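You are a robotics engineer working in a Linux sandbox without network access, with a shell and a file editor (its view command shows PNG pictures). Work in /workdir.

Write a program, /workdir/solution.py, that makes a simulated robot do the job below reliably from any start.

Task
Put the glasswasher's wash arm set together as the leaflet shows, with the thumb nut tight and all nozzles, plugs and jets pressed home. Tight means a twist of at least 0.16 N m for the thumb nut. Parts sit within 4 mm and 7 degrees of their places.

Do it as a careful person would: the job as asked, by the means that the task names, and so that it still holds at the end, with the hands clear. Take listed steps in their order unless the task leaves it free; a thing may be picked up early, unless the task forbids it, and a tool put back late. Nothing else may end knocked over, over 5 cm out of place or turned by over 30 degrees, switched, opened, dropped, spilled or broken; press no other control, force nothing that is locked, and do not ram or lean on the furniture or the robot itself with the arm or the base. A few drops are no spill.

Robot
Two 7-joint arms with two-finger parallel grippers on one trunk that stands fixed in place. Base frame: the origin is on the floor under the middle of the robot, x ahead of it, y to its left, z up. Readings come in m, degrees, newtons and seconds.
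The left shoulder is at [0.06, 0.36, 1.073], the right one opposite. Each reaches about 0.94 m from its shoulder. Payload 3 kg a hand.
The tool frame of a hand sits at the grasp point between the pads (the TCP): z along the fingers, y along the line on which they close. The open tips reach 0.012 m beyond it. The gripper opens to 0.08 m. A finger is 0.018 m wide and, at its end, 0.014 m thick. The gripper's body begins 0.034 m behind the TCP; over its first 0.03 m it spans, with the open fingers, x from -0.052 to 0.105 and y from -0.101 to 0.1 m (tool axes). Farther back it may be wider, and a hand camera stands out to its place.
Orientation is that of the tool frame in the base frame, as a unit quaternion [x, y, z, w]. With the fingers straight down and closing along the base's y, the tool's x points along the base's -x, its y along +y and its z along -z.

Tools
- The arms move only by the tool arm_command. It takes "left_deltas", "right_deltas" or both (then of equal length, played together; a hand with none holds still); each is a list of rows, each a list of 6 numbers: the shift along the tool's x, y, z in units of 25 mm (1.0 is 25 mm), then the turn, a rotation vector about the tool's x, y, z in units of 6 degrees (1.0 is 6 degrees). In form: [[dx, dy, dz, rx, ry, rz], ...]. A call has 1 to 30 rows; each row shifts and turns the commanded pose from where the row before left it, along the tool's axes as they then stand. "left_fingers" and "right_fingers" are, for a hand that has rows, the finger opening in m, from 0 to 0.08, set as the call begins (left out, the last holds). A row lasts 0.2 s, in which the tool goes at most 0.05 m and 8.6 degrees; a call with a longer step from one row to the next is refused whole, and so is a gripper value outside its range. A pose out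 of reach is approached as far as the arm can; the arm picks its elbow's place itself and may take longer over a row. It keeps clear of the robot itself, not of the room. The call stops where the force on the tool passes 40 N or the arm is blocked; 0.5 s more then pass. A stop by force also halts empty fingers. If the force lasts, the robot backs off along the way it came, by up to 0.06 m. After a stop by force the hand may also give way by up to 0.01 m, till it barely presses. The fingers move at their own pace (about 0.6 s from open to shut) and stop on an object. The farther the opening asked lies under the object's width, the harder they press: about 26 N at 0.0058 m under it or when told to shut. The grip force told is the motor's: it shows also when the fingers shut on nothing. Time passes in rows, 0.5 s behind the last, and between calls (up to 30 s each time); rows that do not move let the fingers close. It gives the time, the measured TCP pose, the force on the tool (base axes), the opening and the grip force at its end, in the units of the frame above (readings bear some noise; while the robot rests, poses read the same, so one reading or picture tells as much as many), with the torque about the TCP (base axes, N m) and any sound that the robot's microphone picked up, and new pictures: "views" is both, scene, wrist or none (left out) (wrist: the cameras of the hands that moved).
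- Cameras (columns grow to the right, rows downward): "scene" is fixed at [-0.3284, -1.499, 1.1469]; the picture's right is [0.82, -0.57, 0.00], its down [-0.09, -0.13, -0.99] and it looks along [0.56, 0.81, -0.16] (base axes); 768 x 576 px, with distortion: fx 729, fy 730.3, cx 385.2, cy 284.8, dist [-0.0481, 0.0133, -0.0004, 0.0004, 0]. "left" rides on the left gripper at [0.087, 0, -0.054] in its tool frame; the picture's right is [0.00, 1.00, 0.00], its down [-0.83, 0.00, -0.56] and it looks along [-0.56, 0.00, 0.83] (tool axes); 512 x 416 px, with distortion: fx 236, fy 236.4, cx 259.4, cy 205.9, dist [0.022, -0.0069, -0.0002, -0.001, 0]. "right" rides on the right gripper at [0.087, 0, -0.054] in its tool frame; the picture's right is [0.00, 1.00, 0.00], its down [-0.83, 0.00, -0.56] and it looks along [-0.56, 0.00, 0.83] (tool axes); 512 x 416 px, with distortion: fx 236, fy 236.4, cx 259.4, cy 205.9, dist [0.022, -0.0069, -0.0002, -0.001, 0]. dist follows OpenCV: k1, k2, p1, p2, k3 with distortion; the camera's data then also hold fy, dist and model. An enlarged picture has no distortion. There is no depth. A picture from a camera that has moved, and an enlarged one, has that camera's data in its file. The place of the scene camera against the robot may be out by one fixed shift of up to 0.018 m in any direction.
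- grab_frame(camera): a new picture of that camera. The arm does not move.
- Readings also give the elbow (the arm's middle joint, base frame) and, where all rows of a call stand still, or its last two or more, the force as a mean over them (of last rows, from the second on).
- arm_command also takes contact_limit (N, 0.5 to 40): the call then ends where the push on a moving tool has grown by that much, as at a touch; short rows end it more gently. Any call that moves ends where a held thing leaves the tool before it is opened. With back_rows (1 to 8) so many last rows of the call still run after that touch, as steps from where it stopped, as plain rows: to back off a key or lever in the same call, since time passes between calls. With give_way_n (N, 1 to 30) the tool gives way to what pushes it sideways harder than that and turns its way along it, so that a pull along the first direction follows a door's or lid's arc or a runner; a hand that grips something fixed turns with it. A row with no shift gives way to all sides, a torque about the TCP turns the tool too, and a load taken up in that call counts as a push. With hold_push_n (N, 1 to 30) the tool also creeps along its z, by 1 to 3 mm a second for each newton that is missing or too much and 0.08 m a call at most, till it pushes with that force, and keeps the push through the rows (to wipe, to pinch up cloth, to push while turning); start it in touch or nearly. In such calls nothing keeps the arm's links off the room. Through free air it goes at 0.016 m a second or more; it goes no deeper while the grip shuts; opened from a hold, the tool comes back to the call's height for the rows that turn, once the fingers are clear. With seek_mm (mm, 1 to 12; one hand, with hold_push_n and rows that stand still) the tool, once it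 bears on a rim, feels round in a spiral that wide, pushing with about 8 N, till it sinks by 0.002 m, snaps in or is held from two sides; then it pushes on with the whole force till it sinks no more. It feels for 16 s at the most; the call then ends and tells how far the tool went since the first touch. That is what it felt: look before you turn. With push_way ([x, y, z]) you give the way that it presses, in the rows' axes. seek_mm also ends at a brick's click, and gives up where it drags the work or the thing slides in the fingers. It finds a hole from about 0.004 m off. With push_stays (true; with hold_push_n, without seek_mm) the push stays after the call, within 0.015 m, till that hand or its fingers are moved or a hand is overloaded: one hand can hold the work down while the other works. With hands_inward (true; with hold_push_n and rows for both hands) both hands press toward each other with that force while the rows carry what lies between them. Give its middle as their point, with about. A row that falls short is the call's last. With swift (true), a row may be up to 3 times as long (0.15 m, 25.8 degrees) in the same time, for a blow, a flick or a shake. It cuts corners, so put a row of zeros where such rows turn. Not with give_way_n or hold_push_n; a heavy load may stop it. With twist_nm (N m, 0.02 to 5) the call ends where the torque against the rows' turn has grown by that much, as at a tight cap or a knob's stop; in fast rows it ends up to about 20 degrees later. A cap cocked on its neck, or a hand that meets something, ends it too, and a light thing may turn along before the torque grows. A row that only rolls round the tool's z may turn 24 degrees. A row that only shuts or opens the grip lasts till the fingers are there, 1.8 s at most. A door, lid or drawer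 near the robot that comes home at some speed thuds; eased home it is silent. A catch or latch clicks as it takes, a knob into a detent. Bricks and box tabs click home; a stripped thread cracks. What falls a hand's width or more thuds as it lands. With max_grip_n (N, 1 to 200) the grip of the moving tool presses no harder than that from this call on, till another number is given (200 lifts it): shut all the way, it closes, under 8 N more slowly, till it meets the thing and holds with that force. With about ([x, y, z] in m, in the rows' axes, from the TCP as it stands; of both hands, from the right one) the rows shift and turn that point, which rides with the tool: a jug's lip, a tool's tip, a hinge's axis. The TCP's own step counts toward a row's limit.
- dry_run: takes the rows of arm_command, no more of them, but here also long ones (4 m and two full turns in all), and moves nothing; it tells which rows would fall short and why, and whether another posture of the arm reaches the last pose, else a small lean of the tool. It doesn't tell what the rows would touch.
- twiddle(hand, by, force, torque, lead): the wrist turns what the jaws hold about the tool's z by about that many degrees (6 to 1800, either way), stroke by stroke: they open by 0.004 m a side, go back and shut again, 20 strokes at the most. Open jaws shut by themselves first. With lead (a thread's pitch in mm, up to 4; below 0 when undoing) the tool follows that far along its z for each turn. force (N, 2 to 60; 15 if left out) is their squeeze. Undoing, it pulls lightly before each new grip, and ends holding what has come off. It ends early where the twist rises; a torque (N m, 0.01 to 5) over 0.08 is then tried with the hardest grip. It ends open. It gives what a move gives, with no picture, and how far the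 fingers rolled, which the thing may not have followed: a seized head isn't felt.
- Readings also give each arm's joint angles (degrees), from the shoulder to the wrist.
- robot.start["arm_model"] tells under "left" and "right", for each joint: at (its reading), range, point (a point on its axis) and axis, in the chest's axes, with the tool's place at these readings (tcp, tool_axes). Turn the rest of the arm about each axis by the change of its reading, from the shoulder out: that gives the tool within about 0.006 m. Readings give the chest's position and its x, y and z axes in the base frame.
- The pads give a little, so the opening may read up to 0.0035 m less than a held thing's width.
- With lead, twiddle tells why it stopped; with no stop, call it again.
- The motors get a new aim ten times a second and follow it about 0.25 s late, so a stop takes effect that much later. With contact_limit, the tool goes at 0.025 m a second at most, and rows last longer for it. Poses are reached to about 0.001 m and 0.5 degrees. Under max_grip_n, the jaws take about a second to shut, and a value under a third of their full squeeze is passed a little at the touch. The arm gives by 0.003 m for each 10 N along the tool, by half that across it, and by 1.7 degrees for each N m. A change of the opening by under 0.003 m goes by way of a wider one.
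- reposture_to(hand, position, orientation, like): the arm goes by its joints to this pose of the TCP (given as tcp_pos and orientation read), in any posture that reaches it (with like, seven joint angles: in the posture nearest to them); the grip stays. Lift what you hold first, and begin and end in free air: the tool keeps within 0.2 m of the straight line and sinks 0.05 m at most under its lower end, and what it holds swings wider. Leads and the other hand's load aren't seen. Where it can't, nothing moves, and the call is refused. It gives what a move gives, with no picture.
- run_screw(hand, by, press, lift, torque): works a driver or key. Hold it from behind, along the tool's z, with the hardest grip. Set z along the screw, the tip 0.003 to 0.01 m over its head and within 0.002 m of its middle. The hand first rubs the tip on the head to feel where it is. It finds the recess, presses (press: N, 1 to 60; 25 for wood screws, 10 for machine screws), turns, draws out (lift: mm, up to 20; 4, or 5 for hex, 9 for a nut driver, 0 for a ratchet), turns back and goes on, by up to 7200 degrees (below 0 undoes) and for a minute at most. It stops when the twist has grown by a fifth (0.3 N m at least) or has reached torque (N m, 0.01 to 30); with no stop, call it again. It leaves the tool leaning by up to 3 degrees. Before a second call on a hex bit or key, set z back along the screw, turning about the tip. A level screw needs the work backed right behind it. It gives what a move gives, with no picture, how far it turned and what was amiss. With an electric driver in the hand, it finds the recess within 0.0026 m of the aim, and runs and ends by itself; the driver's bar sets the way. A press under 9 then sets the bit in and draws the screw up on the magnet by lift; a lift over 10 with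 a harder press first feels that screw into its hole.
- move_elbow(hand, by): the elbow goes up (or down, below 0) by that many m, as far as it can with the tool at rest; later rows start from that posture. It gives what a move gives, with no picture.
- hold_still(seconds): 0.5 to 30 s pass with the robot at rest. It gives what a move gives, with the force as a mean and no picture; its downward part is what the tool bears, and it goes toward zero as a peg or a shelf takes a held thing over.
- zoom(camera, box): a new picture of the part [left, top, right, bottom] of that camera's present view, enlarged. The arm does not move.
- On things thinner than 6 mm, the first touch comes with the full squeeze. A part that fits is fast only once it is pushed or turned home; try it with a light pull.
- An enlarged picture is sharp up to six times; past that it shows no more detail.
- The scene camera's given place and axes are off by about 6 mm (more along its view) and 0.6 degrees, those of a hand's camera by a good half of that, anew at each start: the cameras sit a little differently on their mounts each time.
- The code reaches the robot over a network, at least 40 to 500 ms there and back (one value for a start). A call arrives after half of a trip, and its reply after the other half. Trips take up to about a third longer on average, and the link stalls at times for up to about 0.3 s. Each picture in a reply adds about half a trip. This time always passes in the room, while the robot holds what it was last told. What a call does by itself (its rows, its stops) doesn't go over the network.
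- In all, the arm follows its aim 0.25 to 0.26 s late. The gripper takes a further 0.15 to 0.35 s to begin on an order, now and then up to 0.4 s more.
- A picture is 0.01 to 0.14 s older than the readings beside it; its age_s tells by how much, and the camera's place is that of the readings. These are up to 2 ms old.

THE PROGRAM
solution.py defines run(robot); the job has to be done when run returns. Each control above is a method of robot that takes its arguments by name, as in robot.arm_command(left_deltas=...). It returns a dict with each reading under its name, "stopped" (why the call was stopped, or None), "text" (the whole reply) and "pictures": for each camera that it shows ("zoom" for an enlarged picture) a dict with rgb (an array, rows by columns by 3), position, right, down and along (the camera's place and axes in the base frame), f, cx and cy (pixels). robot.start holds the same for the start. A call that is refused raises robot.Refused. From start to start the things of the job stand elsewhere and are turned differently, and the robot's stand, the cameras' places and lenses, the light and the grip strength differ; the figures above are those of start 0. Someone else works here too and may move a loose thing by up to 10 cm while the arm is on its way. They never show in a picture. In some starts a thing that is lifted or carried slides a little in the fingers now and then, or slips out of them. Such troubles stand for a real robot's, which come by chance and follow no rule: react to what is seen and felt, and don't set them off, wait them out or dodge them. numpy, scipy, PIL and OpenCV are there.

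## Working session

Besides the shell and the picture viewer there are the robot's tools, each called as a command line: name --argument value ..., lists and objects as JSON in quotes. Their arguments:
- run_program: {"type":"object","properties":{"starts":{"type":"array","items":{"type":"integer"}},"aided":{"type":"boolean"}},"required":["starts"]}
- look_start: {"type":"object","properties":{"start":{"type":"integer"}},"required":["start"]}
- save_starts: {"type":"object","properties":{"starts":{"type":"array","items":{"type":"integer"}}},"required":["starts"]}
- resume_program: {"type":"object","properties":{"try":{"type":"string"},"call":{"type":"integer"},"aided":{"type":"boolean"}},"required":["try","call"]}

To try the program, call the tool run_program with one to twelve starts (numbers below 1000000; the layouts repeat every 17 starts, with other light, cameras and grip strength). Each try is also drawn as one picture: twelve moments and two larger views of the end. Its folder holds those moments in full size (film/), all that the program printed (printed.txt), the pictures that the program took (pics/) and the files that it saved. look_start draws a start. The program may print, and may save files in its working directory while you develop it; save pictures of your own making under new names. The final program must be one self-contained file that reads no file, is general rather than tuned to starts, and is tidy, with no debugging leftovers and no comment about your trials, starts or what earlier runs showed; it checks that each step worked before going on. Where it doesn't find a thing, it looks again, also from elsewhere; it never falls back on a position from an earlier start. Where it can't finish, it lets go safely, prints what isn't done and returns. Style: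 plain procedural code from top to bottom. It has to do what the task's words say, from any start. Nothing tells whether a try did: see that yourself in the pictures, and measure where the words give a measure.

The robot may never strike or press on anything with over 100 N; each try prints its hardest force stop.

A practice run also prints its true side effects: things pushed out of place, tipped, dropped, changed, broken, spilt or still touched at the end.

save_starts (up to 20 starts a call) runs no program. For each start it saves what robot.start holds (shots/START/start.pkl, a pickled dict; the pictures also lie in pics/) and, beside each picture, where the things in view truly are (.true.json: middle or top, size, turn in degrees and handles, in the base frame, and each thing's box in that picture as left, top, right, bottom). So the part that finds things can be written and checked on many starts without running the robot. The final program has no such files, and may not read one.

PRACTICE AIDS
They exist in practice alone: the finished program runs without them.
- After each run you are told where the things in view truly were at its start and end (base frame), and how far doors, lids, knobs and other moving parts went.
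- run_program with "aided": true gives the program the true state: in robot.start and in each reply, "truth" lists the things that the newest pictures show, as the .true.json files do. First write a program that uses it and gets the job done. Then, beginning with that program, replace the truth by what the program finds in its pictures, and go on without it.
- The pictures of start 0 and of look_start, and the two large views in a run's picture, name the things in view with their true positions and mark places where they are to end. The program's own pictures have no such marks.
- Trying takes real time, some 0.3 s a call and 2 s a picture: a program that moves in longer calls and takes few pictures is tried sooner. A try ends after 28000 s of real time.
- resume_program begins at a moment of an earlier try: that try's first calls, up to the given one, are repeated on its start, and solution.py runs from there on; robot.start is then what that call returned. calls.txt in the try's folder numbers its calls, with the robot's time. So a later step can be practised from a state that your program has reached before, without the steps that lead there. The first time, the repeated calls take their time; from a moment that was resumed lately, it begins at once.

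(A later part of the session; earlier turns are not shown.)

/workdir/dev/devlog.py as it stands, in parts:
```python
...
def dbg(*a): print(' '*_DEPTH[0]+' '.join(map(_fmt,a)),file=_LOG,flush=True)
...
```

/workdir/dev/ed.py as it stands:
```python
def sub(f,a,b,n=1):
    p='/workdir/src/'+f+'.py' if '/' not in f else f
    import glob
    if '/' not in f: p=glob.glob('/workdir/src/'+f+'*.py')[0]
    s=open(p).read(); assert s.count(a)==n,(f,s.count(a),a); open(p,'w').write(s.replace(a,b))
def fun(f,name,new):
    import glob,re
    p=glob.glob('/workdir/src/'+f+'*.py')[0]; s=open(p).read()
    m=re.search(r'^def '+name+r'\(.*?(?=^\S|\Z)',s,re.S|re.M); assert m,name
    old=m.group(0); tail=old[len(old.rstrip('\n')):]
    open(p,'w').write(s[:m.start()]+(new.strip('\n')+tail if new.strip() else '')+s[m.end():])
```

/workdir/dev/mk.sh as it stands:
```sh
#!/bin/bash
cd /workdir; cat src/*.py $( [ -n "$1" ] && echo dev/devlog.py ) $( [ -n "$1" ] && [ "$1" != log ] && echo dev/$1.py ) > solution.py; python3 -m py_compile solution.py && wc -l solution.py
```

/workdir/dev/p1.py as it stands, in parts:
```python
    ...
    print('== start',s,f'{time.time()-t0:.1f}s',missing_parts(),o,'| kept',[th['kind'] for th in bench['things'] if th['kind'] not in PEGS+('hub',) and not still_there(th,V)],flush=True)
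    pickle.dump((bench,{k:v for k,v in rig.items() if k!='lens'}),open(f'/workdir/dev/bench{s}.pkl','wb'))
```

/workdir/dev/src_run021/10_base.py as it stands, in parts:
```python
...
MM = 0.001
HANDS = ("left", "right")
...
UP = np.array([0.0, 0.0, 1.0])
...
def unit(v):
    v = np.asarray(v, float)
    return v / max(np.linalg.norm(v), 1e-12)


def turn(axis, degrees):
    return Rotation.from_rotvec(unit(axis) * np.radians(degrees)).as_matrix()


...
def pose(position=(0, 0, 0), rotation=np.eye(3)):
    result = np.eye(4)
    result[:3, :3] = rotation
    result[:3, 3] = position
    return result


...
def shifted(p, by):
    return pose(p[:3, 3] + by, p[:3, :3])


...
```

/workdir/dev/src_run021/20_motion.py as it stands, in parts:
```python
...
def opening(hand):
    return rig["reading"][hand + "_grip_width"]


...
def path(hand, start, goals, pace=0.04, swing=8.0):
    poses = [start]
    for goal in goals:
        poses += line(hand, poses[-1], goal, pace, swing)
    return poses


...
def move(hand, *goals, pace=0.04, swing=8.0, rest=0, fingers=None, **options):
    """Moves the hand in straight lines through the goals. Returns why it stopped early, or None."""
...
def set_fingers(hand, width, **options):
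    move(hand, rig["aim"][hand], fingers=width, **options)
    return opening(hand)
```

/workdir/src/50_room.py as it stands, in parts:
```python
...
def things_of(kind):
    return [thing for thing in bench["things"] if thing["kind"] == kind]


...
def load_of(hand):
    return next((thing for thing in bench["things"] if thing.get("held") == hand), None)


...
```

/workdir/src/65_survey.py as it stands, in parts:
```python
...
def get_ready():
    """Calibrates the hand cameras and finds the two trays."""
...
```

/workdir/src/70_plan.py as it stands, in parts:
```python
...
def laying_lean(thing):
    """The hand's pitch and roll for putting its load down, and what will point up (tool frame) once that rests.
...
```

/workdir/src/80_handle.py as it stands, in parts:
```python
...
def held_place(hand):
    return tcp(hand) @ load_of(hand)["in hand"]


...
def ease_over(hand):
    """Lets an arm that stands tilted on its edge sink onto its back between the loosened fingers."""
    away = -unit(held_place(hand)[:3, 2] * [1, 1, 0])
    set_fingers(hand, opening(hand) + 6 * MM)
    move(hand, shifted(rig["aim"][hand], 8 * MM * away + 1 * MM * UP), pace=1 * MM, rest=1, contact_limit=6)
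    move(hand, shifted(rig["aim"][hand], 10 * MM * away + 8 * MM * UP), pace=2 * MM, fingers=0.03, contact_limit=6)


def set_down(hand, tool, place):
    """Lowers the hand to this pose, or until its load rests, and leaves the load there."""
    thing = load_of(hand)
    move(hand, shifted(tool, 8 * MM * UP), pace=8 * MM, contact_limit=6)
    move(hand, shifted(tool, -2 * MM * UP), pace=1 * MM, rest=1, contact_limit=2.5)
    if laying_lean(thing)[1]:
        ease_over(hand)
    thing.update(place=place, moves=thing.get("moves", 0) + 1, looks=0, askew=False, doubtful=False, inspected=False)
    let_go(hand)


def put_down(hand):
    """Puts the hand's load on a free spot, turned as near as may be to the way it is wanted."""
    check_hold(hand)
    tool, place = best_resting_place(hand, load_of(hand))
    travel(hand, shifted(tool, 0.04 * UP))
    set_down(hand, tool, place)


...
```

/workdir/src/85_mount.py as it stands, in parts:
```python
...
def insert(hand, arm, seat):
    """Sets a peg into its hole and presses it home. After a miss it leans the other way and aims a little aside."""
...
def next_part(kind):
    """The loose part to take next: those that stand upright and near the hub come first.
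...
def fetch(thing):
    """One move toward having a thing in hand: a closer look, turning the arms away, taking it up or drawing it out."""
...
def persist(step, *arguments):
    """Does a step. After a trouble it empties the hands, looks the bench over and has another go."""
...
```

```bash
cd /workdir; grep -n "def rolled_arm_grasps" -A16 src/70*; grep -n "def flat_arm_grasps" -A16 src/70*; sed -n 1,16p src/70*; grep -n "HAND_BODY" src/50* | head -3; for a in "016_start30 342" "017_start47 210" "018_start64 211" "019_start81 220" "019_start81 368" "020_start98 215" "020_start98 338"; do set -- $a; echo == $a; sed -n "$(($2-4)),$(($2+14))p" runs/$1/log.txt | cut -c1-210; done
```

```text
45:def rolled_arm_grasps(arm):
46-    """Ways to grip an arm that leans on something or lies on its side. The hand may lean along with it."""
47-    axis, roll = arm["place"][:3, 0], roll_of(arm["place"])
48-    leans, depths = ((0,), (-3,)) if on_its_side(arm) else ((15, 8, 0), (4, 2, -0.5, -3))
49-    ways = []
50-    for lean, depth, aside, yaw in itertools.product(leans, depths, (0, -0.03, 0.03, -0.06, 0.06), (0, 180)):
51-        frame = pose(middle_of(arm) + aside * axis, turn(axis, lean * np.sign(roll)))
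52-        tool = frame @ pinch(0 * UP, hand_rotation(bearing(axis) + yaw), -depth * MM)
53-        raised = off_floor(tool, span(arm, tool) + SPARE_OPENING)
54-        ways.append((10 * abs(aside) + (depths[0] - depth + distance(raised, tool) / MM) ** 2 / 8, [raised]))
55-    return ways
56-
57-
58-def upright_grasps(thing, pitches, yaws):
59-    """Ways to grip a part that stands. A lifted gaze costs more, as the camera then sees the part edge-on."""
60-    tips = TIPS[thing["kind"]] * MM
61-    return [((pitch / 22) ** 2 + max(pitch, 0) / 8 + 400 * rise,
36:def flat_arm_grasps(arm):
37-    """Ways to grip an arm beside its bore, so that the bore is in sight of the camera."""
38-    ways = []
39-    for yaw, pitch, aside, rise in itertools.product((0, 180), (0, -12, 10), (0.03, 0.042), (0, 3 * MM)):
40-        tool = arm["place"] @ pinch(aside * level(yaw), hand_rotation(yaw, pitch), TIPS[arm["kind"]] * MM + rise)
41-        ways.append((abs(pitch) / 15 + 30 * (aside - 0.03) + 100 * rise, [tool]))
42-    return ways
43-
44-
45-def rolled_arm_grasps(arm):
46-    """Ways to grip an arm that leans on something or lies on its side. The hand may lean along with it."""
47-    axis, roll = arm["place"][:3, 0], roll_of(arm["place"])
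48-    leans, depths = ((0,), (-3,)) if on_its_side(arm) else ((15, 8, 0), (4, 2, -0.5, -3))
49-    ways = []
50-    for lean, depth, aside, yaw in itertools.product(leans, depths, (0, -0.03, 0.03, -0.06, 0.06), (0, 180)):
51-        frame = pose(middle_of(arm) + aside * axis, turn(axis, lean * np.sign(roll)))
52-        tool = frame @ pinch(0 * UP, hand_rotation(bearing(axis) + yaw), -depth * MM)
# ---------------------------------------------------------------- choosing how to take and to fit a part

# How high (mm) the fingertips stay above the underside of a part that stands upright.
TIPS = {"strainer": 12, "ring": 1.8, "wash arm": 4, "rinse arm": 3, "nut": 15, "nozzle": 13, "plug": 13, "jet": 12}
# The parts that may be let go above their seat, with a cost for each metre that they then have to fall.
DROP_COSTS = {"strainer": 250, "ring": 30}
YAWS = range(0, 360, 15)
FLIP = pose(rotation=turn([1, 0, 0], 180))
NUT_START_TURN = 225
SPARE_OPENING = 9 * MM
HOVER = 0.055
TIPPING_ROLL = 29
PERCH_COST = 14


def roll_of(place):
4:HAND_BODY = np.array([[(-20, -101, -105), (20, 101, -34)], [(-52, -18, -80), (-20, 18, -43)],
176:    lowest = min(floor_gap(tool, HAND_BODY) - 2 * MM, floor_gap(tool, finger_blocks(width)[[0, 3]] * MM) - 0.5 * MM)
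182:    body = min(floor_gap(tool, HAND_BODY), gap(HAND_BODY, tool, points))
== 016_start30 342
  #221 t=408.1  n=1 fingers=0.0 | l p[361.0, 343.4, 765.2] F[0.1, -1.3, -0.2] T[0.04, -0.03, -0.02] w13.6 g34.2 q[19, 16, -1, 164, 61, 0, -134] 
  fit take rinse arm v[59] s=0.95 d[-0.3, 0.0, 0.2] r[0.0, 0.3, -0.5] err[-0.1, -0.1, -0.8]
  #223 t=409.9  n=4 | l p[360.8, 343.2, 800.3] F[0.0, -0.4, -2.3] T[0.1, -0.03, -0.02] w13.6 g33.7 q[44, 5, -33, 171, 26, 5, -106] 
 < best_spin ((inf, None, None), 0) 0.0s
 > put_down left
  < best_resting_place (P[494.0, 406.8, 770.6]z[-0.004, -0.485, -0.875]y-180.0, P[554.1, 411.4, 744.2]z[-0.0, -0.0, 1.0]y179.8) 0.2s
  #224 t=414.6  n=16 | l p[494.5, 407.4, 809.1] F[-0.5, 0.3, -1.9] T[0.01, 0.15, -0.02] w13.6 g34.2 q[35, 26, -47, 138, 65, 54, -65] 
  #225 t=416.5  n=5 contact_limit=6 | l p[494.1, 407.1, 778.6] F[-1.0, -0.1, -2.3] T[-0.01, 0.09, 0.02] w13.6 g34.1 q[32, 31, -43, 137, 70, 54, -68] 
  #226 t=419.3  n=11 contact_limit=2.5 | l p[495.4, 407.0, 769.3] F[-0.5, 0.0, -0.2] T[0.01, -0.05, -0.1] w13.6 g34.3 q[31, 33, -42, 136, 72, 54, -70] stopped in row 11 (left hand): the force on the tool change
  > ease_over left
   #227 t=420.5  n=1 fingers=0.0196 | l p[495.4, 406.9, 769.4] F[-0.1, -1.0, 0.4] T[0.02, 0.0, -0.03] w19.7 g0.1 q[31, 33, -42, 136, 72, 54, -70] 
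   #228 t=423.1  n=10 contact_limit=6 | l p[495.1, 415.0, 770.5] F[0.6, 0.0, -0.3] T[-0.01, -0.02, -0.03] w19.8 g0.2 q[30, 33, -42, 136, 71, 54, -70] 
   #229 t=425.1  n=7 contact_limit=6 fingers=0.03 | l p[495.7, 424.9, 778.1] F[0.2, 0.3, -0.4] T[0.05, 0.0, 0.02] w30.0 g0.1 q[30, 32, -44, 136, 69, 55, -70] 
  #230 t=426.3  n=2 fingers=0.039 | l p[495.7, 424.9, 778.0] F[-0.3, -0.6, 0.7] T[-0.01, -0.02, 0.01] w38.8 g0.1 q[30, 32, -44, 136, 69, 55, -70] 
  #231 t=428.3  n=7 | l p[494.9, 424.7, 839.2] F[-0.6, 0.6, 0.2] T[0.0, 0.01, -0.02] w38.8 g0.0 q[35, 21, -50, 139, 58, 54, -61] 
 < best_spin ((0.1835, left, P[584.1, 411.3, 759.2]z[0.0, 0.0, -1.0]y179.8), 0) 0.1s
 > take left <rinse arm [554.1, 411.4, 744.2]> P[584.1, 411.3, 759.2]z[0.0, 0.0, -1.0]y179.8
  #232 t=430.0  n=5 fingers=0.0306 | l p[584.6, 410.7, 814.7] F[0.2, -0.3, -0.6] T[-0.01, 0.04, 0.0] w30.7 g0.1 q[48, 37, -51, 128, 50, 38, -40] 
  > examine <rinse arm [554.1, 411.4, 744.2]> (v60)
== 017_start47 210
  #121 t=203.8  n=1 fingers=0.0 | l p[363.0, 289.9, 765.8] F[0.1, 0.2, 1.0] T[0.02, 0.0, 0.0] w13.7 g37.4 q[14, 14, 3, 168, 14, -2, -87] 
  fit take rinse arm v[36] s=0.91 d[0.0, -0.0, 0.0] r[0.0, 0.5, -0.2] err[-0.0, 5.4, -0.6]
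  #123 t=205.6  n=4 | l p[362.9, 289.1, 800.9] F[-0.3, 0.3, -2.0] T[-0.01, -0.01, 0.02] w13.7 g38.1 q[24, 4, -8, 170, 7, 5, -82] 
 < best_spin ((inf, None, None), 0) 0.0s
 > put_down left
  < best_resting_place (P[822.0, 479.3, 766.5]z[0.418, -0.245, -0.875]y-120.0, P[818.0, 481.5, 740.2]z[0.0, 0.0, 1.0]y-120.0) 1.9s
  #124 t=213.2  n=23 | l p[822.0, 480.5, 807.7] F[0.6, 0.0, -2.1] T[-0.03, 0.06, 0.0] w13.7 g38.0 q[6, 55, -21, 82, 65, 36, 6] 
  #125 t=215.1  n=5 contact_limit=6 | l p[822.2, 479.6, 775.3] F[-0.2, 0.1, -2.3] T[0.0, 0.04, 0.03] w13.7 g37.3 q[5, 59, -19, 79, 66, 35, 4] 
  #126 t=218.2  n=12 contact_limit=2.5 | l p[822.1, 479.8, 766.0] F[0.8, -0.1, 0.1] T[0.14, -0.12, -0.04] w13.7 g38.0 q[4, 60, -19, 79, 66, 34, 4] 
  > ease_over left
   #127 t=219.5  n=1 fingers=0.0197 | l p[822.0, 479.7, 764.9] F[-0.2, 0.1, 0.0] T[0.01, 0.02, -0.01] w20.0 g0.7 q[4, 60, -19, 79, 67, 34, 4] 
   #128 t=222.2  n=10 contact_limit=6 | l p[815.3, 483.7, 766.5] F[-0.3, -0.4, 0.4] T[0.01, -0.03, 0.05] w20.0 g0.2 q[4, 59, -18, 80, 67, 34, 2] 
   #129 t=224.2  n=7 contact_limit=6 fingers=0.03 | l p[806.6, 489.4, 774.6] F[0.3, -0.4, -0.1] T[0.03, -0.05, 0.02] w29.6 g0.1 q[4, 57, -18, 83, 67, 34, 1] 
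  #130 t=225.7  n=2 fingers=0.0386 | l p[806.0, 488.4, 774.6] F[-0.7, 0.2, -0.3] T[-0.01, 0.02, 0.0] w39.0 g0.0 q[4, 57, -18, 84, 67, 34, 1] 
  #131 t=227.6  n=6 | l p[805.4, 487.8, 834.9] F[-0.7, -0.5, 0.2] T[0.01, -0.01, 0.01] w39.0 g0.0 q[6, 50, -21, 88, 63, 36, 5] 
 < best_spin ((0.3342, left, P[803.0, 455.6, 755.2]z[-0.0, -0.0, -1.0]y60.0), 0) 0.0s
 > take left <rinse arm [818.0, 481.5, 740.2]> P[803.0, 455.6, 755.2]z[-0.0, -0.0, -1.0]y60.0
  #132 t=233.3  n=24 fingers=0.0306 | l p[803.0, 456.1, 811.9] F[1.2, 0.6, -1.2] T[0.01, -0.01, 0.01] w30.8 g0.0 q[1, 56, -11, 72, 12, 53, -133] 
  > examine <rinse arm [818.0, 481.5, 740.2]> (v37)
== 018_start64 211
  #120 t=212.9  n=1 fingers=0.0 | l p[363.2, 281.6, 767.1] F[0.8, -0.3, 0.4] T[0.01, 0.03, 0.03] w13.6 g37.6 q[16, 14, 2, 168, 11, -2, -84] 
  fit take rinse arm v[36] s=0.85 d[0.1, -0.0, -0.1] r[-0.0, -0.5, -0.1] 
  #122 t=214.7  n=4 | l p[364.1, 281.4, 802.5] F[0.7, -1.2, -1.6] T[0.02, 0.01, 0.01] w13.6 g37.8 q[23, 4, -7, 170, 5, 6, -80] 
 < best_spin ((inf, None, None), 0) 0.0s
 > put_down left
  < best_resting_place (P[826.1, 479.0, 766.7]z[0.421, -0.24, -0.875]y-120.0, P[820.9, 479.5, 740.4]z[0.0, -0.0, 1.0]y-120.1) 3.2s
  #123 t=223.7  n=23 | l p[827.1, 477.1, 806.6] F[-1.1, -0.3, -0.6] T[0.02, 0.01, -0.01] w13.6 g37.8 q[6, 56, -21, 81, 65, 36, 6] 
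  #124 t=225.7  n=5 contact_limit=6 | l p[826.6, 477.0, 774.8] F[0.2, 0.5, -1.8] T[0.05, 0.03, -0.01] w13.6 g38.3 q[4, 60, -19, 78, 66, 34, 4] 
  #125 t=228.7  n=12 contact_limit=2.5 | l p[827.4, 477.1, 767.2] F[-0.8, -0.2, -1.0] T[0.02, 0.03, -0.02] w13.6 g38.0 q[4, 61, -18, 78, 66, 34, 4] stopped in row 12 (left hand): the force on the tool changed b
  > ease_over left
   #126 t=230.1  n=1 fingers=0.0196 | l p[827.6, 477.3, 767.7] F[0.2, 0.2, 1.4] T[-0.01, -0.01, 0.05] w19.9 g0.7 q[4, 61, -18, 78, 66, 34, 4] 
   #127 t=232.8  n=10 contact_limit=6 | l p[821.2, 481.0, 767.9] F[0.1, 0.7, 0.0] T[0.0, 0.0, -0.01] w19.9 g0.1 q[4, 60, -18, 79, 66, 34, 3] 
   #128 t=234.9  n=7 contact_limit=6 fingers=0.03 | l p[812.1, 486.5, 775.4] F[-0.3, 0.0, 0.6] T[-0.03, -0.03, -0.02] w29.8 g0.1 q[4, 57, -18, 82, 67, 33, 2] 
  > let_go left
   #129 t=236.4  n=2 fingers=0.0388 | l p[811.5, 485.6, 775.5] F[0.7, 0.1, 0.7] T[0.0, -0.03, -0.02] w38.5 g0.0 q[4, 57, -18, 82, 67, 33, 2] 
   #130 t=239.6  n=13 contact_limit=6 | l p[811.9, 486.3, 835.4] F[-0.1, 1.7, 0.1] T[-0.04, -0.04, -0.02] w38.5 g0.0 q[6, 50, -21, 86, 63, 36, 5] 
 < best_spin ((0.3718, left, P[805.8, 453.5, 755.4]z[-0.0, 0.0, -1.0]y59.9), 0) 0.0s
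 > take left <rinse arm [820.9, 479.5, 740.4]> P[805.8, 453.5, 755.4]z[-0.0, 0.0, -1.0]y59.9
  #131 t=245.3  n=24 fingers=0.0306 | l p[805.5, 454.2, 810.5] F[-1.1, -0.5, -1.0] T[-0.01, -0.03, -0.03] w30.8 g0.0 q[0, 56, -11, 72, 12, 53, -133] 
== 019_start81 220
  #128 t=259.8  n=1 fingers=0.0 | l p[362.7, 228.9, 765.1] F[-0.2, -0.8, 0.0] T[-0.03, -0.02, 0.0] w13.6 g42.7 q[26, 15, 0, 165, 9, 0, -74] 
  fit close_on rinse arm v[36] s=0.97 d[0.1, -0.0, -0.0] r[-0.1, -0.7, 0.1] 
  #130 t=262.1  n=4 | l p[361.6, 229.6, 801.6] F[-0.2, 0.1, -1.5] T[-0.12, 0.01, 0.01] w13.6 g43.3 q[30, 6, -6, 168, 5, 7, -71] 
 < best_spin ((inf, None, None), 0) 0.0s
 > put_down left
  < best_resting_place (P[852.5, 453.7, 766.1]z[0.417, -0.247, -0.875]y-120.0, P[818.8, 404.8, 740.1]z[-0.0, 0.0, 1.0]y-119.8) 2.8s
  #131 t=272.6  n=29 | l p[849.8, 452.7, 805.6] F[0.1, 0.2, -1.2] T[0.08, -0.05, 0.04] w13.6 g42.7 q[6, 59, -19, 75, 60, 36, 12] 
  #132 t=274.8  n=4 contact_limit=6 | l p[853.2, 453.9, 774.8] F[-0.1, -0.5, -1.1] T[0.0, 0.02, 0.01] w13.6 g43.6 q[4, 64, -18, 71, 61, 36, 12] 
  #133 t=277.1  n=11 contact_limit=2.5 | l p[852.9, 454.2, 770.9] F[0.2, 0.1, -1.6] T[0.06, -0.04, -0.04] w13.6 g42.9 q[4, 64, -18, 71, 61, 35, 12] stopped in row 7 (left hand): the force on the tool changed by
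  > ease_over left
   #134 t=278.5  n=1 fingers=0.0196 | l p[852.8, 453.3, 770.8] F[0.3, -0.1, -0.4] T[0.02, -0.02, 0.03] w19.7 g0.1 q[4, 64, -18, 71, 61, 35, 12] 
   #135 t=281.4  n=10 contact_limit=6 | l p[847.0, 456.7, 771.7] F[0.2, 0.7, -0.6] T[-0.04, -0.01, -0.01] w19.7 g0.0 q[4, 63, -17, 73, 61, 35, 11] 
   #136 t=283.6  n=7 contact_limit=6 fingers=0.03 | l p[837.2, 463.1, 779.4] F[-0.3, 0.4, -0.5] T[-0.01, -0.04, 0.0] w29.6 g0.1 q[4, 60, -17, 76, 62, 34, 9] 
  > let_go left
   #137 t=285.1  n=2 fingers=0.0386 | l p[837.3, 462.9, 779.5] F[-0.5, -0.1, -0.6] T[0.01, -0.02, -0.02] w38.9 g0.1 q[4, 60, -17, 76, 62, 34, 9] 
   #138 t=288.6  n=13 contact_limit=6 | l p[836.9, 462.1, 840.5] F[1.3, 0.2, -0.9] T[-0.02, 0.03, -0.02] w38.9 g0.1 q[6, 53, -19, 80, 58, 37, 12] 
 < best_spin ((0.3161, left, P[803.9, 378.7, 755.1]z[0.0, -0.0, -1.0]y60.2), 0) 0.0s
 > take left <rinse arm [818.8, 404.8, 740.1]> P[803.9, 378.7, 755.1]z[0.0, -0.0, -1.0]y60.2
  #139 t=294.6  n=24 fingers=0.0306 | l p[803.5, 378.4, 810.3] F[0.0, -0.7, 0.6] T[0.0, -0.01, 0.0] w30.8 g0.1 q[5, 54, -9, 75, 9, 52, -126] 
== 019_start81 368
  #186 t=422.7  n=1 fingers=0.0 | l p[829.0, 373.5, 765.8] F[-0.6, -0.5, -0.4] T[0.02, 0.0, 0.01] w13.7 g43.0 q[16, 70, -30, 59, 33, 58, 48] 
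  fit close_on rinse arm v[51] s=0.98 d[0.1, -0.0, 0.0] r[0.1, 0.4, 0.0] 
  #188 t=425.0  n=4 | l p[827.5, 372.3, 800.2] F[-0.7, -0.6, -2.3] T[-0.03, 0.04, 0.03] w13.7 g43.0 q[17, 66, -30, 62, 32, 60, 48] 
 < best_spin ((inf, None, None), 0) 0.0s
 > put_down left
  < best_resting_place (P[807.7, 477.1, 766.5]z[0.422, -0.239, -0.875]y-120.0, P[818.7, 504.8, 740.1]z[0.0, -0.0, 1.0]y59.9) 2.2s
  #189 t=429.4  n=5 | l p[807.7, 476.3, 806.7] F[-0.1, 1.2, -1.3] T[-0.09, 0.07, 0.02] w13.7 g43.4 q[2, 52, -14, 87, 61, 31, 5] 
  #190 t=431.5  n=5 contact_limit=6 | l p[807.7, 477.0, 774.8] F[0.6, 0.0, -1.8] T[-0.06, 0.03, 0.03] w13.7 g43.4 q[1, 55, -13, 84, 62, 29, 3] 
  #191 t=434.4  n=12 contact_limit=2.5 | l p[808.5, 477.4, 767.0] F[-0.8, 0.2, -2.8] T[-0.04, 0.02, 0.01] w13.7 g43.5 q[0, 56, -12, 84, 62, 29, 2] stopped in row 10 (left hand): the force on the tool changed by
  > ease_over left
   #192 t=435.8  n=1 fingers=0.0197 | l p[808.6, 477.5, 767.2] F[0.1, -0.4, 0.4] T[0.02, 0.01, 0.0] w19.6 g0.1 q[0, 56, -12, 84, 62, 29, 3] 
   #193 t=438.6  n=10 contact_limit=6 | l p[800.9, 480.7, 768.3] F[0.3, 1.1, -0.4] T[0.01, 0.01, 0.01] w19.7 g0.5 q[0, 55, -12, 86, 63, 29, 1] 
   #194 t=440.9  n=7 contact_limit=6 fingers=0.03 | l p[791.1, 486.1, 776.0] F[-0.2, -0.7, 0.1] T[-0.02, 0.0, -0.02] w29.6 g0.0 q[0, 53, -12, 88, 64, 28, 0] 
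  > let_go left
   #195 t=442.5  n=2 fingers=0.0386 | l p[791.2, 486.0, 775.9] F[-0.2, 0.5, -0.2] T[-0.01, -0.04, 0.02] w38.7 g0.1 q[0, 53, -12, 88, 63, 28, 0] 
   #196 t=446.2  n=14 contact_limit=6 | l p[792.2, 487.0, 836.9] F[0.1, -0.7, -0.4] T[0.0, -0.02, -0.03] w38.7 g0.1 q[2, 46, -15, 92, 59, 32, 4] 
 < best_spin ((0.4662, left, P[803.7, 478.9, 755.1]z[-0.0, 0.0, -1.0]y59.9), 0) 0.1s
 > take left <rinse arm [818.7, 504.8, 740.1]> P[803.7, 478.9, 755.1]z[-0.0, 0.0, -1.0]y59.9
  #197 t=452.3  n=24 fingers=0.0306 | l p[803.1, 478.5, 810.1] F[0.6, -0.3, 0.7] T[0.01, -0.01, -0.02] w30.7 g0.1 q[-6, 56, -4, 71, 5, 53, -132] 
== 020_start98 215
  #124 t=250.8  n=1 fingers=0.0 | l p[364.0, 217.8, 764.3] F[0.4, 0.8, -0.4] T[0.05, -0.04, 0.04] w13.9 g21.0 q[27, 16, 0, 164, 8, 0, -71] 
  fit close_on rinse arm v[36] s=0.89 d[0.1, -0.0, -0.1] r[-0.0, 0.1, 0.2] 
  #126 t=253.2  n=4 | l p[364.8, 217.5, 799.4] F[0.1, -1.4, -1.6] T[-0.12, 0.01, -0.01] w13.9 g20.8 q[30, 7, -4, 166, 6, 7, -70] 
 < best_spin ((inf, None, None), 0) 0.0s
 > put_down left
  < best_resting_place (P[854.5, 453.5, 765.5]z[0.42, -0.243, -0.875]y-120.0, P[820.2, 404.8, 740.3]z[0.0, -0.0, 1.0]y-119.8) 2.4s
  #127 t=262.0  n=24 | l p[854.0, 453.2, 807.6] F[0.1, -0.7, -2.4] T[0.19, -0.04, 0.01] w13.8 g21.1 q[6, 60, -19, 74, 59, 36, 13] 
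  #128 t=264.4  n=4 contact_limit=6 | l p[854.4, 455.2, 773.2] F[-0.1, -0.2, -1.7] T[0.14, -0.06, 0.0] w13.8 g21.3 q[5, 64, -19, 71, 62, 36, 11] 
  #129 t=267.4  n=11 contact_limit=2.5 | l p[855.5, 454.2, 764.9] F[-0.4, -0.3, -1.3] T[0.08, 0.0, 0.03] w13.8 g20.6 q[5, 66, -19, 69, 62, 35, 11] 
  > ease_over left
   #130 t=268.9  n=1 fingers=0.0198 | l p[855.6, 454.0, 764.4] F[0.9, 0.6, 1.4] T[-0.03, 0.02, -0.04] w20.5 g0.6 q[5, 66, -19, 69, 63, 35, 11] 
   #131 t=272.9  n=10 contact_limit=6 | l p[846.1, 458.9, 765.3] F[0.4, -0.1, 1.5] T[0.03, 0.0, -0.03] w20.5 g1.0 q[4, 64, -18, 72, 64, 34, 9] stopped in row 10 (left hand): the force on the tool changed by as 
   #132 t=275.1  n=7 contact_limit=6 fingers=0.03 | l p[837.8, 463.9, 773.2] F[0.6, 0.3, -1.1] T[0.0, 0.02, -0.01] w30.0 g0.1 q[4, 61, -18, 76, 64, 34, 7] 
  > let_go left
   #133 t=276.9  n=2 fingers=0.039 | l p[837.8, 464.1, 773.5] F[-0.2, 0.0, -0.1] T[-0.02, 0.03, -0.01] w39.2 g0.2 q[4, 61, -18, 76, 64, 34, 7] 
   #134 t=280.6  n=14 contact_limit=6 | l p[839.4, 463.9, 832.7] F[0.4, 0.6, 0.1] T[0.0, -0.02, -0.01] w39.2 g0.0 q[6, 54, -20, 80, 61, 37, 11] 
 < best_spin ((0.2641, left, P[805.2, 378.8, 755.3]z[-0.0, 0.0, -1.0]y60.2), 0) 0.0s
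 > take left <rinse arm [820.2, 404.8, 740.3]> P[805.2, 378.8, 755.3]z[-0.0, 0.0, -1.0]y60.2
  #135 t=286.5  n=24 fingers=0.0306 | l p[804.4, 378.2, 810.5] F[-0.2, 0.0, -0.7] T[0.0, -0.03, 0.01] w30.2 g0.1 q[6, 55, -11, 74, 10, 53, -126] 
== 020_start98 338
  #184 t=390.6  n=1 fingers=0.0 | l p[823.8, 397.2, 764.9] F[0.3, -0.3, -0.1] T[0.01, 0.02, 0.02] w13.9 g21.0 q[17, 70, -34, 62, 38, 58, 43] 
  fit close_on rinse arm v[50] s=0.94 d[0.1, -0.0, 0.1] r[-0.1, -0.1, -0.0] 
  #186 t=393.0  n=4 | l p[824.6, 398.1, 798.7] F[0.1, 0.5, -2.4] T[0.02, -0.01, 0.02] w13.9 g20.9 q[18, 66, -35, 63, 37, 60, 43] 
 < best_spin ((inf, None, None), 0) 0.0s
 > put_down left
  < best_resting_place (P[824.8, 477.7, 765.9]z[0.417, -0.247, -0.875]y-120.0, P[820.4, 479.7, 740.3]z[0.0, 0.0, 1.0]y-119.9) 0.9s
  #187 t=396.0  n=5 | l p[824.3, 479.7, 805.3] F[0.1, 0.4, -2.0] T[0.01, 0.01, -0.01] w13.9 g20.8 q[4, 56, -19, 81, 63, 36, 7] 
  #188 t=398.1  n=4 contact_limit=6 | l p[823.8, 480.3, 774.0] F[0.9, 0.1, -2.3] T[0.02, 0.01, 0.0] w13.9 g21.0 q[3, 59, -18, 79, 64, 34, 5] 
  #189 t=401.3  n=11 contact_limit=2.5 | l p[823.0, 478.9, 765.2] F[0.4, -0.6, -0.3] T[0.09, -0.08, -0.03] w13.9 g20.6 q[3, 60, -17, 78, 65, 33, 4] stopped in row 11 (left hand): the force on the tool changed b
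  > ease_over left
   #190 t=402.8  n=1 fingers=0.0199 | l p[823.1, 478.8, 765.3] F[-0.5, -0.8, -0.1] T[-0.02, -0.03, -0.03] w19.8 g0.3 q[3, 60, -17, 78, 65, 33, 4] 
   #191 t=405.7  n=10 contact_limit=6 | l p[815.8, 482.7, 767.1] F[-1.0, 1.2, -0.4] T[0.01, -0.02, 0.0] w19.8 g0.1 q[3, 59, -17, 81, 65, 33, 3] 
   #192 t=408.0  n=7 contact_limit=6 fingers=0.03 | l p[806.5, 486.4, 774.5] F[0.6, -0.7, 0.1] T[-0.01, -0.02, 0.03] w29.9 g0.1 q[3, 56, -16, 84, 66, 33, 2] 
  > let_go left
   #193 t=409.7  n=2 fingers=0.0389 | l p[806.6, 486.4, 774.7] F[-0.6, 0.1, -0.1] T[0.06, -0.02, -0.03] w38.9 g0.0 q[3, 56, -16, 84, 66, 33, 2] 
   #194 t=413.2  n=13 contact_limit=6 | l p[805.7, 487.2, 834.1] F[0.0, 0.2, -1.1] T[0.0, 0.0, -0.02] w38.9 g0.1 q[4, 49, -19, 88, 62, 35, 5] 
 < best_spin ((0.3603, left, P[805.4, 453.7, 755.3]z[-0.0, -0.0, -1.0]y60.1), 0) 0.0s
 > take left <rinse arm [820.4, 479.7, 740.3]> P[805.4, 453.7, 755.3]z[-0.0, -0.0, -1.0]y60.1
  #195 t=419.3  n=24 fingers=0.0306 | l p[805.4, 454.3, 810.6] F[-0.3, 0.2, -0.3] T[0.02, -0.01, 0.0] w30.8 g0.1 q[-1, 56, -9, 71, 9, 53, -132] 
```

```bash
cd /workdir; python3 - <<'E'
import sys
sys.path.insert(0,'/workdir/dev')
from ed import *
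fun('80','ease_over','''def ease_over(hand, tool):
    """Stands an arm tilted on its edge, and tips it onto its back between the loosened fingers.

    The hand rises as it pushes, so that the arm rolls and does not slide.
    """
    away = -unit(held_place(hand)[:3, 2] * [1, 1, 0])
    move(hand, tool, pace=1 * MM, rest=1, contact_limit=6)
    set_fingers(hand, opening(hand) + 4 * MM)
    move(hand, shifted(tool, 9 * MM * away + 3 * MM * UP), pace=1 * MM, rest=1, contact_limit=6)
    move(hand, shifted(tool, 19 * MM * away + 8 * MM * UP), pace=2 * MM, fingers=0.026, contact_limit=6)
''')
sub('80','''    move(hand, shifted(tool, -2 * MM * UP), pace=1 * MM, rest=1, contact_limit=2.5)
    if laying_lean(thing)[1]:
        ease_over(hand)
''','''    if laying_lean(thing)[1]:
        ease_over(hand, tool)
    else:
        move(hand, shifted(tool, -2 * MM * UP), pace=1 * MM, rest=1, contact_limit=2.5)
''')
E
cat dev/room.py; tail -40 dev/devlog.py; sed -n 1,134p src/20_motion.py
```

```text
_ap=add_part; _did=set()
def add_part(kind,count):
    hub=things_of('hub')[0]
    if 'h0' not in bench: bench['h0']=hub['place'][:3,3].copy()
    if (kind,count) in(('ring',2),('jet',3)) and (kind,count) not in _did and np.linalg.norm(bench['h0'][:2]-[.499,-.065])>.015:
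        _did.add((kind,count))
        for y in ((0,90,270,180) if kind=='ring' else (180,270,90,0)):
            fake={'kind':'jet','place':shifted(hub['place'],.09*level(y))}
            if best_hub_place(fake) is not None: make_room(fake); break
    return _ap(kind,count)
        t=''
        if _TRUTH[0] and kind!='other':
            m=middle_of(dict(kind=kind,place=p)); c=[x for x in _TRUTH[0] if _NAMES.get(x['name'])==kind and 'centre' in x]
            if c:
                e=min((m-x['centre'] for x in c),key=np.linalg.norm)*1000
                t=f"err{np.round(e,1).tolist()}" if np.linalg.norm(e)<30 else 'err?'
        dbg(f"fit {who} {kind} v{ids} s={s:.2f} d{np.round((p-place)[:3,3]*1000,1).tolist()} r{np.round(rotation_vector(p[:3,:3]@place[:3,:3].T),1).tolist()} {t}")
    return p,s
_NAMES={'spindle hub':'hub','intake strainer':'strainer','bearing ring':'ring','wash arm':'wash arm','rinse arm':'rinse arm','thumb nut':'nut','wash nozzle':'nozzle','flushing plug':'plug','rinse jet':'jet'}
_QUIET=[0]; _TR=[]; _SAME=4
def _state(tag): _rec(what='state',tag=tag,bench={k:v for k,v in bench.items() if k not in('fixed','leaflet')},rig={k:v for k,v in rig.items() if k not in('robot','reading','lens')},reading={k:v for k,v in rig['reading'].items() if k!='pictures'})
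def _trace(name,quiet=False,state=False):
    f=globals()[name]
    def g(*a,**k):
        if state: _state(name)
        if not quiet: dbg('>',name,*a)
        _DEPTH[0]+=1; _QUIET[0]+=quiet; t=_tm.process_time()
        try: r=f(*a,**k)
        except Trouble as e:
            if not hasattr(e,'seen'):
                e.seen=1; dbg('!! TROUBLE',name,e); _TR.append((str(e),sum(bool(t.get('home')) for t in bench['things'])))
                if _SAME and _TR.count(_TR[-1])>=_SAME and not _OVER: _OVER.append(1); raise _Stop()
            raise
        finally: _DEPTH[0]-=1; _QUIET[0]-=quiet
        if r is not None or quiet: dbg('<',name,r if name not in('views_from_above',) else '',f'{_tm.process_time()-t:.1f}s')
        if name=='recognise':
            for th in bench['things']: dbg('  ',th,th['place'][:3,2],'on' if th.get('on') else '')
        return r
    globals()[name]=g
for _n in 'calibrate survey feel_table feel_height measure_hub examine inspect_side take put_down withdraw spin_arms slide_on start_nut tighten_nut insert press_home peg_over_hole press_in examine_peg take_back check_set let_go follow_tray height_over_seat add_part ease_over work_past unwind drag dip_in went_in stand_on_nut make_room'.split():
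    if _n in globals(): _trace(_n,state=_n in('put_down','insert','take','press_home','examine','slide_on','height_over_seat','examine_peg','check_set','drag','measure_hub','start_nut','topple','spin_arms'))
for _n in 'recognise best_spin best_resting_place'.split(): _trace(_n,quiet=True,state=True)
_run=run
def run(robot):
    try: _run(robot)
    except _Stop: print('dev cap reached')
    except BaseException:
        dbg(_tb.format_exc()); raise
    finally:
        _state('end'); dbg('calls',_N[0],'views',_V[0],'cpu',_tm.process_time(),'wall',_tm.time()-_T0,'rss',__import__('resource').getrusage(0).ru_maxrss//1000,str({k:np.round(v).tolist() for k,v in _WALL.items()}))
# ---------------------------------------------------------------- moving the arms

def call(control, **arguments):
    reply = getattr(rig["robot"], control)(**arguments)
    if "left_tcp_pos" in reply:
        rig["reading"] = reply
    rig["snaps"] += "snap" in str(reply.get("heard"))
    return reply


def tcp(hand):
    reading = rig["reading"]
    return pose(reading[hand + "_tcp_pos"], Rotation.from_quat(reading[hand + "_orientation"]).as_matrix())


def opening(hand):
    return rig["reading"][hand + "_grip_width"]


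def squeeze(hand):
    return rig["reading"][hand + "_finger_force"]


def force(hand):
    return np.array(rig["reading"][hand + "_ft_force"])


def shoulder(hand):
    return np.array(rig["reading"]["chest position"]) + [0.06, 0.36 * SIDE[hand], 0]


def stretch(hand, goal):
    """How far the wrist is from the shoulder at this pose. The arm is straight at 0.72 m."""
    wrist = goal[:3, 3] - 0.207 * goal[:3, 2] - shoulder(hand)
    along = wrist @ goal[:3, 2]
    return np.hypot(along, np.linalg.norm(wrist - along * goal[:3, 2]) - 0.088)


def wrist_bend(hand, goal):
    """How far the hand is bent down from the line of the forearm, with the elbow up. The joint ends at -33 degrees."""
    along, length = goal[:3, 2], stretch(hand, goal)
    wrist = goal[:3, 3] - 0.207 * along - shoulder(hand)
    outward = unit(wrist * [1, 1, 0])
    wrist -= 0.088 * unit(wrist - (wrist @ along) * along)
    hand_slope, arm_slope = (np.arctan2(-v[2], v @ outward) for v in (along, wrist))
    return np.degrees(hand_slope - arm_slope - np.arccos(min((length ** 2 + 0.0476) / (0.7856 * length), 1))) - 12


def heading(hand, goal):
    """The hand's yaw, counted through the range of its last joint."""
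    quaternion = Rotation.from_matrix(goal[:3, :3] @ FINGERS_DOWN).as_quat()
    middle = bearing(goal[:3, 3] - shoulder(hand)) - 45 * SIDE[hand]
    return middle + wrap(np.degrees(2 * np.arctan2(quaternion[2], quaternion[3])) - middle)


def line(hand, start, goal, pace=0.04, swing=8.0):
    """Poses along the straight way from start to goal, turning the way the wrist can."""
    yaws = [heading(hand, p) for p in (start, goal)]
    leans = [rotation_vector(turn(UP, -yaw) @ p[:3, :3] @ FINGERS_DOWN) for yaw, p in zip(yaws, (start, goal))]
    angle = np.hypot(yaws[1] - yaws[0], np.linalg.norm(leans[1] - leans[0]))
    count = int(np.ceil(max(distance(start, goal) / pace, angle / swing, 1)))
    poses = []
    for share in np.arange(1, count + 1) / count:
        lean = Rotation.from_rotvec(leans[0] + share * (leans[1] - leans[0]), degrees=True).as_matrix()
        rotation = turn(UP, yaws[0] + share * (yaws[1] - yaws[0])) @ lean @ FINGERS_DOWN
        poses.append(pose(start[:3, 3] + share * (goal[:3, 3] - start[:3, 3]), rotation))
    return poses


def path(hand, start, goals, pace=0.04, swing=8.0):
    poses = [start]
    for goal in goals:
        poses += line(hand, poses[-1], goal, pace, swing)
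    return poses


def rows_of(poses):
    """The rows through these poses, and where they end. The robot rounds each row, so the next makes up for that."""
    rows, here = [], poses[0]
    for goal in poses[1:]:
        step = inverse(here) @ goal
        shift, rotation = step[:3, 3].round(4), rotation_vector(step[:3, :3]).round(2)
        rows.append([*map(float, shift / 0.025), *map(float, rotation / 6)])
        here = here @ pose(shift, Rotation.from_rotvec(rotation, degrees=True).as_matrix())
    return rows, here


def move(hand, *goals, pace=0.04, swing=8.0, rest=0, fingers=None, **options):
    """Moves the hand in straight lines through the goals. Returns why it stopped early, or None."""
    rows, end = rows_of(path(hand, rig["aim"][hand], goals, pace, swing))
    rows += [[0.0] * 6] * rest
    if fingers is not None:
        options[hand + "_fingers"] = float(np.clip(fingers, 0, 0.08))
    stopped = None
    while rows and not stopped:
        reply = call("arm_command", **{hand + "_deltas": rows[:30]}, **options)
        stopped = reply["stopped"] or ("out of reach" if "out of reach" in reply["text"] else None)
        rows = rows[30:]
    strayed = distance(tcp(hand), end) > 6 * MM
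    rig["aim"][hand] = tcp(hand) if stopped or strayed or "hold_push_n" in options else end
    return stopped


def fail_at(hand, tool, reason):
    """Notes a pose as one to be shunned in later plans, and reports the trouble."""
    rig["failed"][hand].append(tool)
    raise Trouble(reason)


def ease_down(hand, goal, lifts):
    """Comes down on the goal in steps (mm above it). Each makes up for part of the error that the last one left."""
    for lift in lifts:
        stopped = move(hand, shifted(goal, lift * MM * UP), rest=1)
        if stopped:
            fail_at(hand, goal, f"the {hand} hand was stopped on its way down ({stopped})")
        aim, here = rig["aim"][hand], tcp(hand)
        error = np.concatenate([(here - aim)[:3, 3], rotation_vector(here[:3, :3] @ aim[:3, :3].T)])
        rig["aim"][hand] = nudged(aim, error * (0.5 if lift > 10 else 0.25), np.eye(3))


def push_down(hand, newtons):
    """Presses straight down for a moment."""
    move(hand, rig["aim"][hand], rest=8, hold_push_n=newtons, push_way=[float(v) for v in -tcp(hand)[2, :3]])


def lift_hand(hand, height, **options):
    return move(hand, shifted(rig["aim"][hand], height * UP), pace=0.012, rest=1, **options)


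def set_fingers(hand, width, **options):
    move(hand, rig["aim"][hand], fingers=width, **options)
    return opening(hand)
```

```bash
cd /workdir; cat > dev/flip.py <<'E'
def _flip():
    for _ in range(16):
        holding=[h for h in HANDS if load_of(h)]
        if holding:
            if not laying_lean(load_of(holding[0]))[1]:
                dbg('FLAT IN HAND'); put_down(holding[0]); return
            put_down(holding[0])
        else: fetch(next_part('rinse arm'))
_os=open_seats
def open_seats(kind,sideways):
    if kind=='rinse arm':
        hub=things_of('hub')[0]; seat=shifted(hub['place'],.058*UP)
        return [(0,hub,pose(seat[:3,3],turn(UP,y))) for y in (0,90)]
    return _os(kind,sideways)
def assemble():
    get_ready(); persist(survey); persist(feel_table); persist(_flip)
E
dev/mk.sh flip
```

```text
2675 solution.py
```

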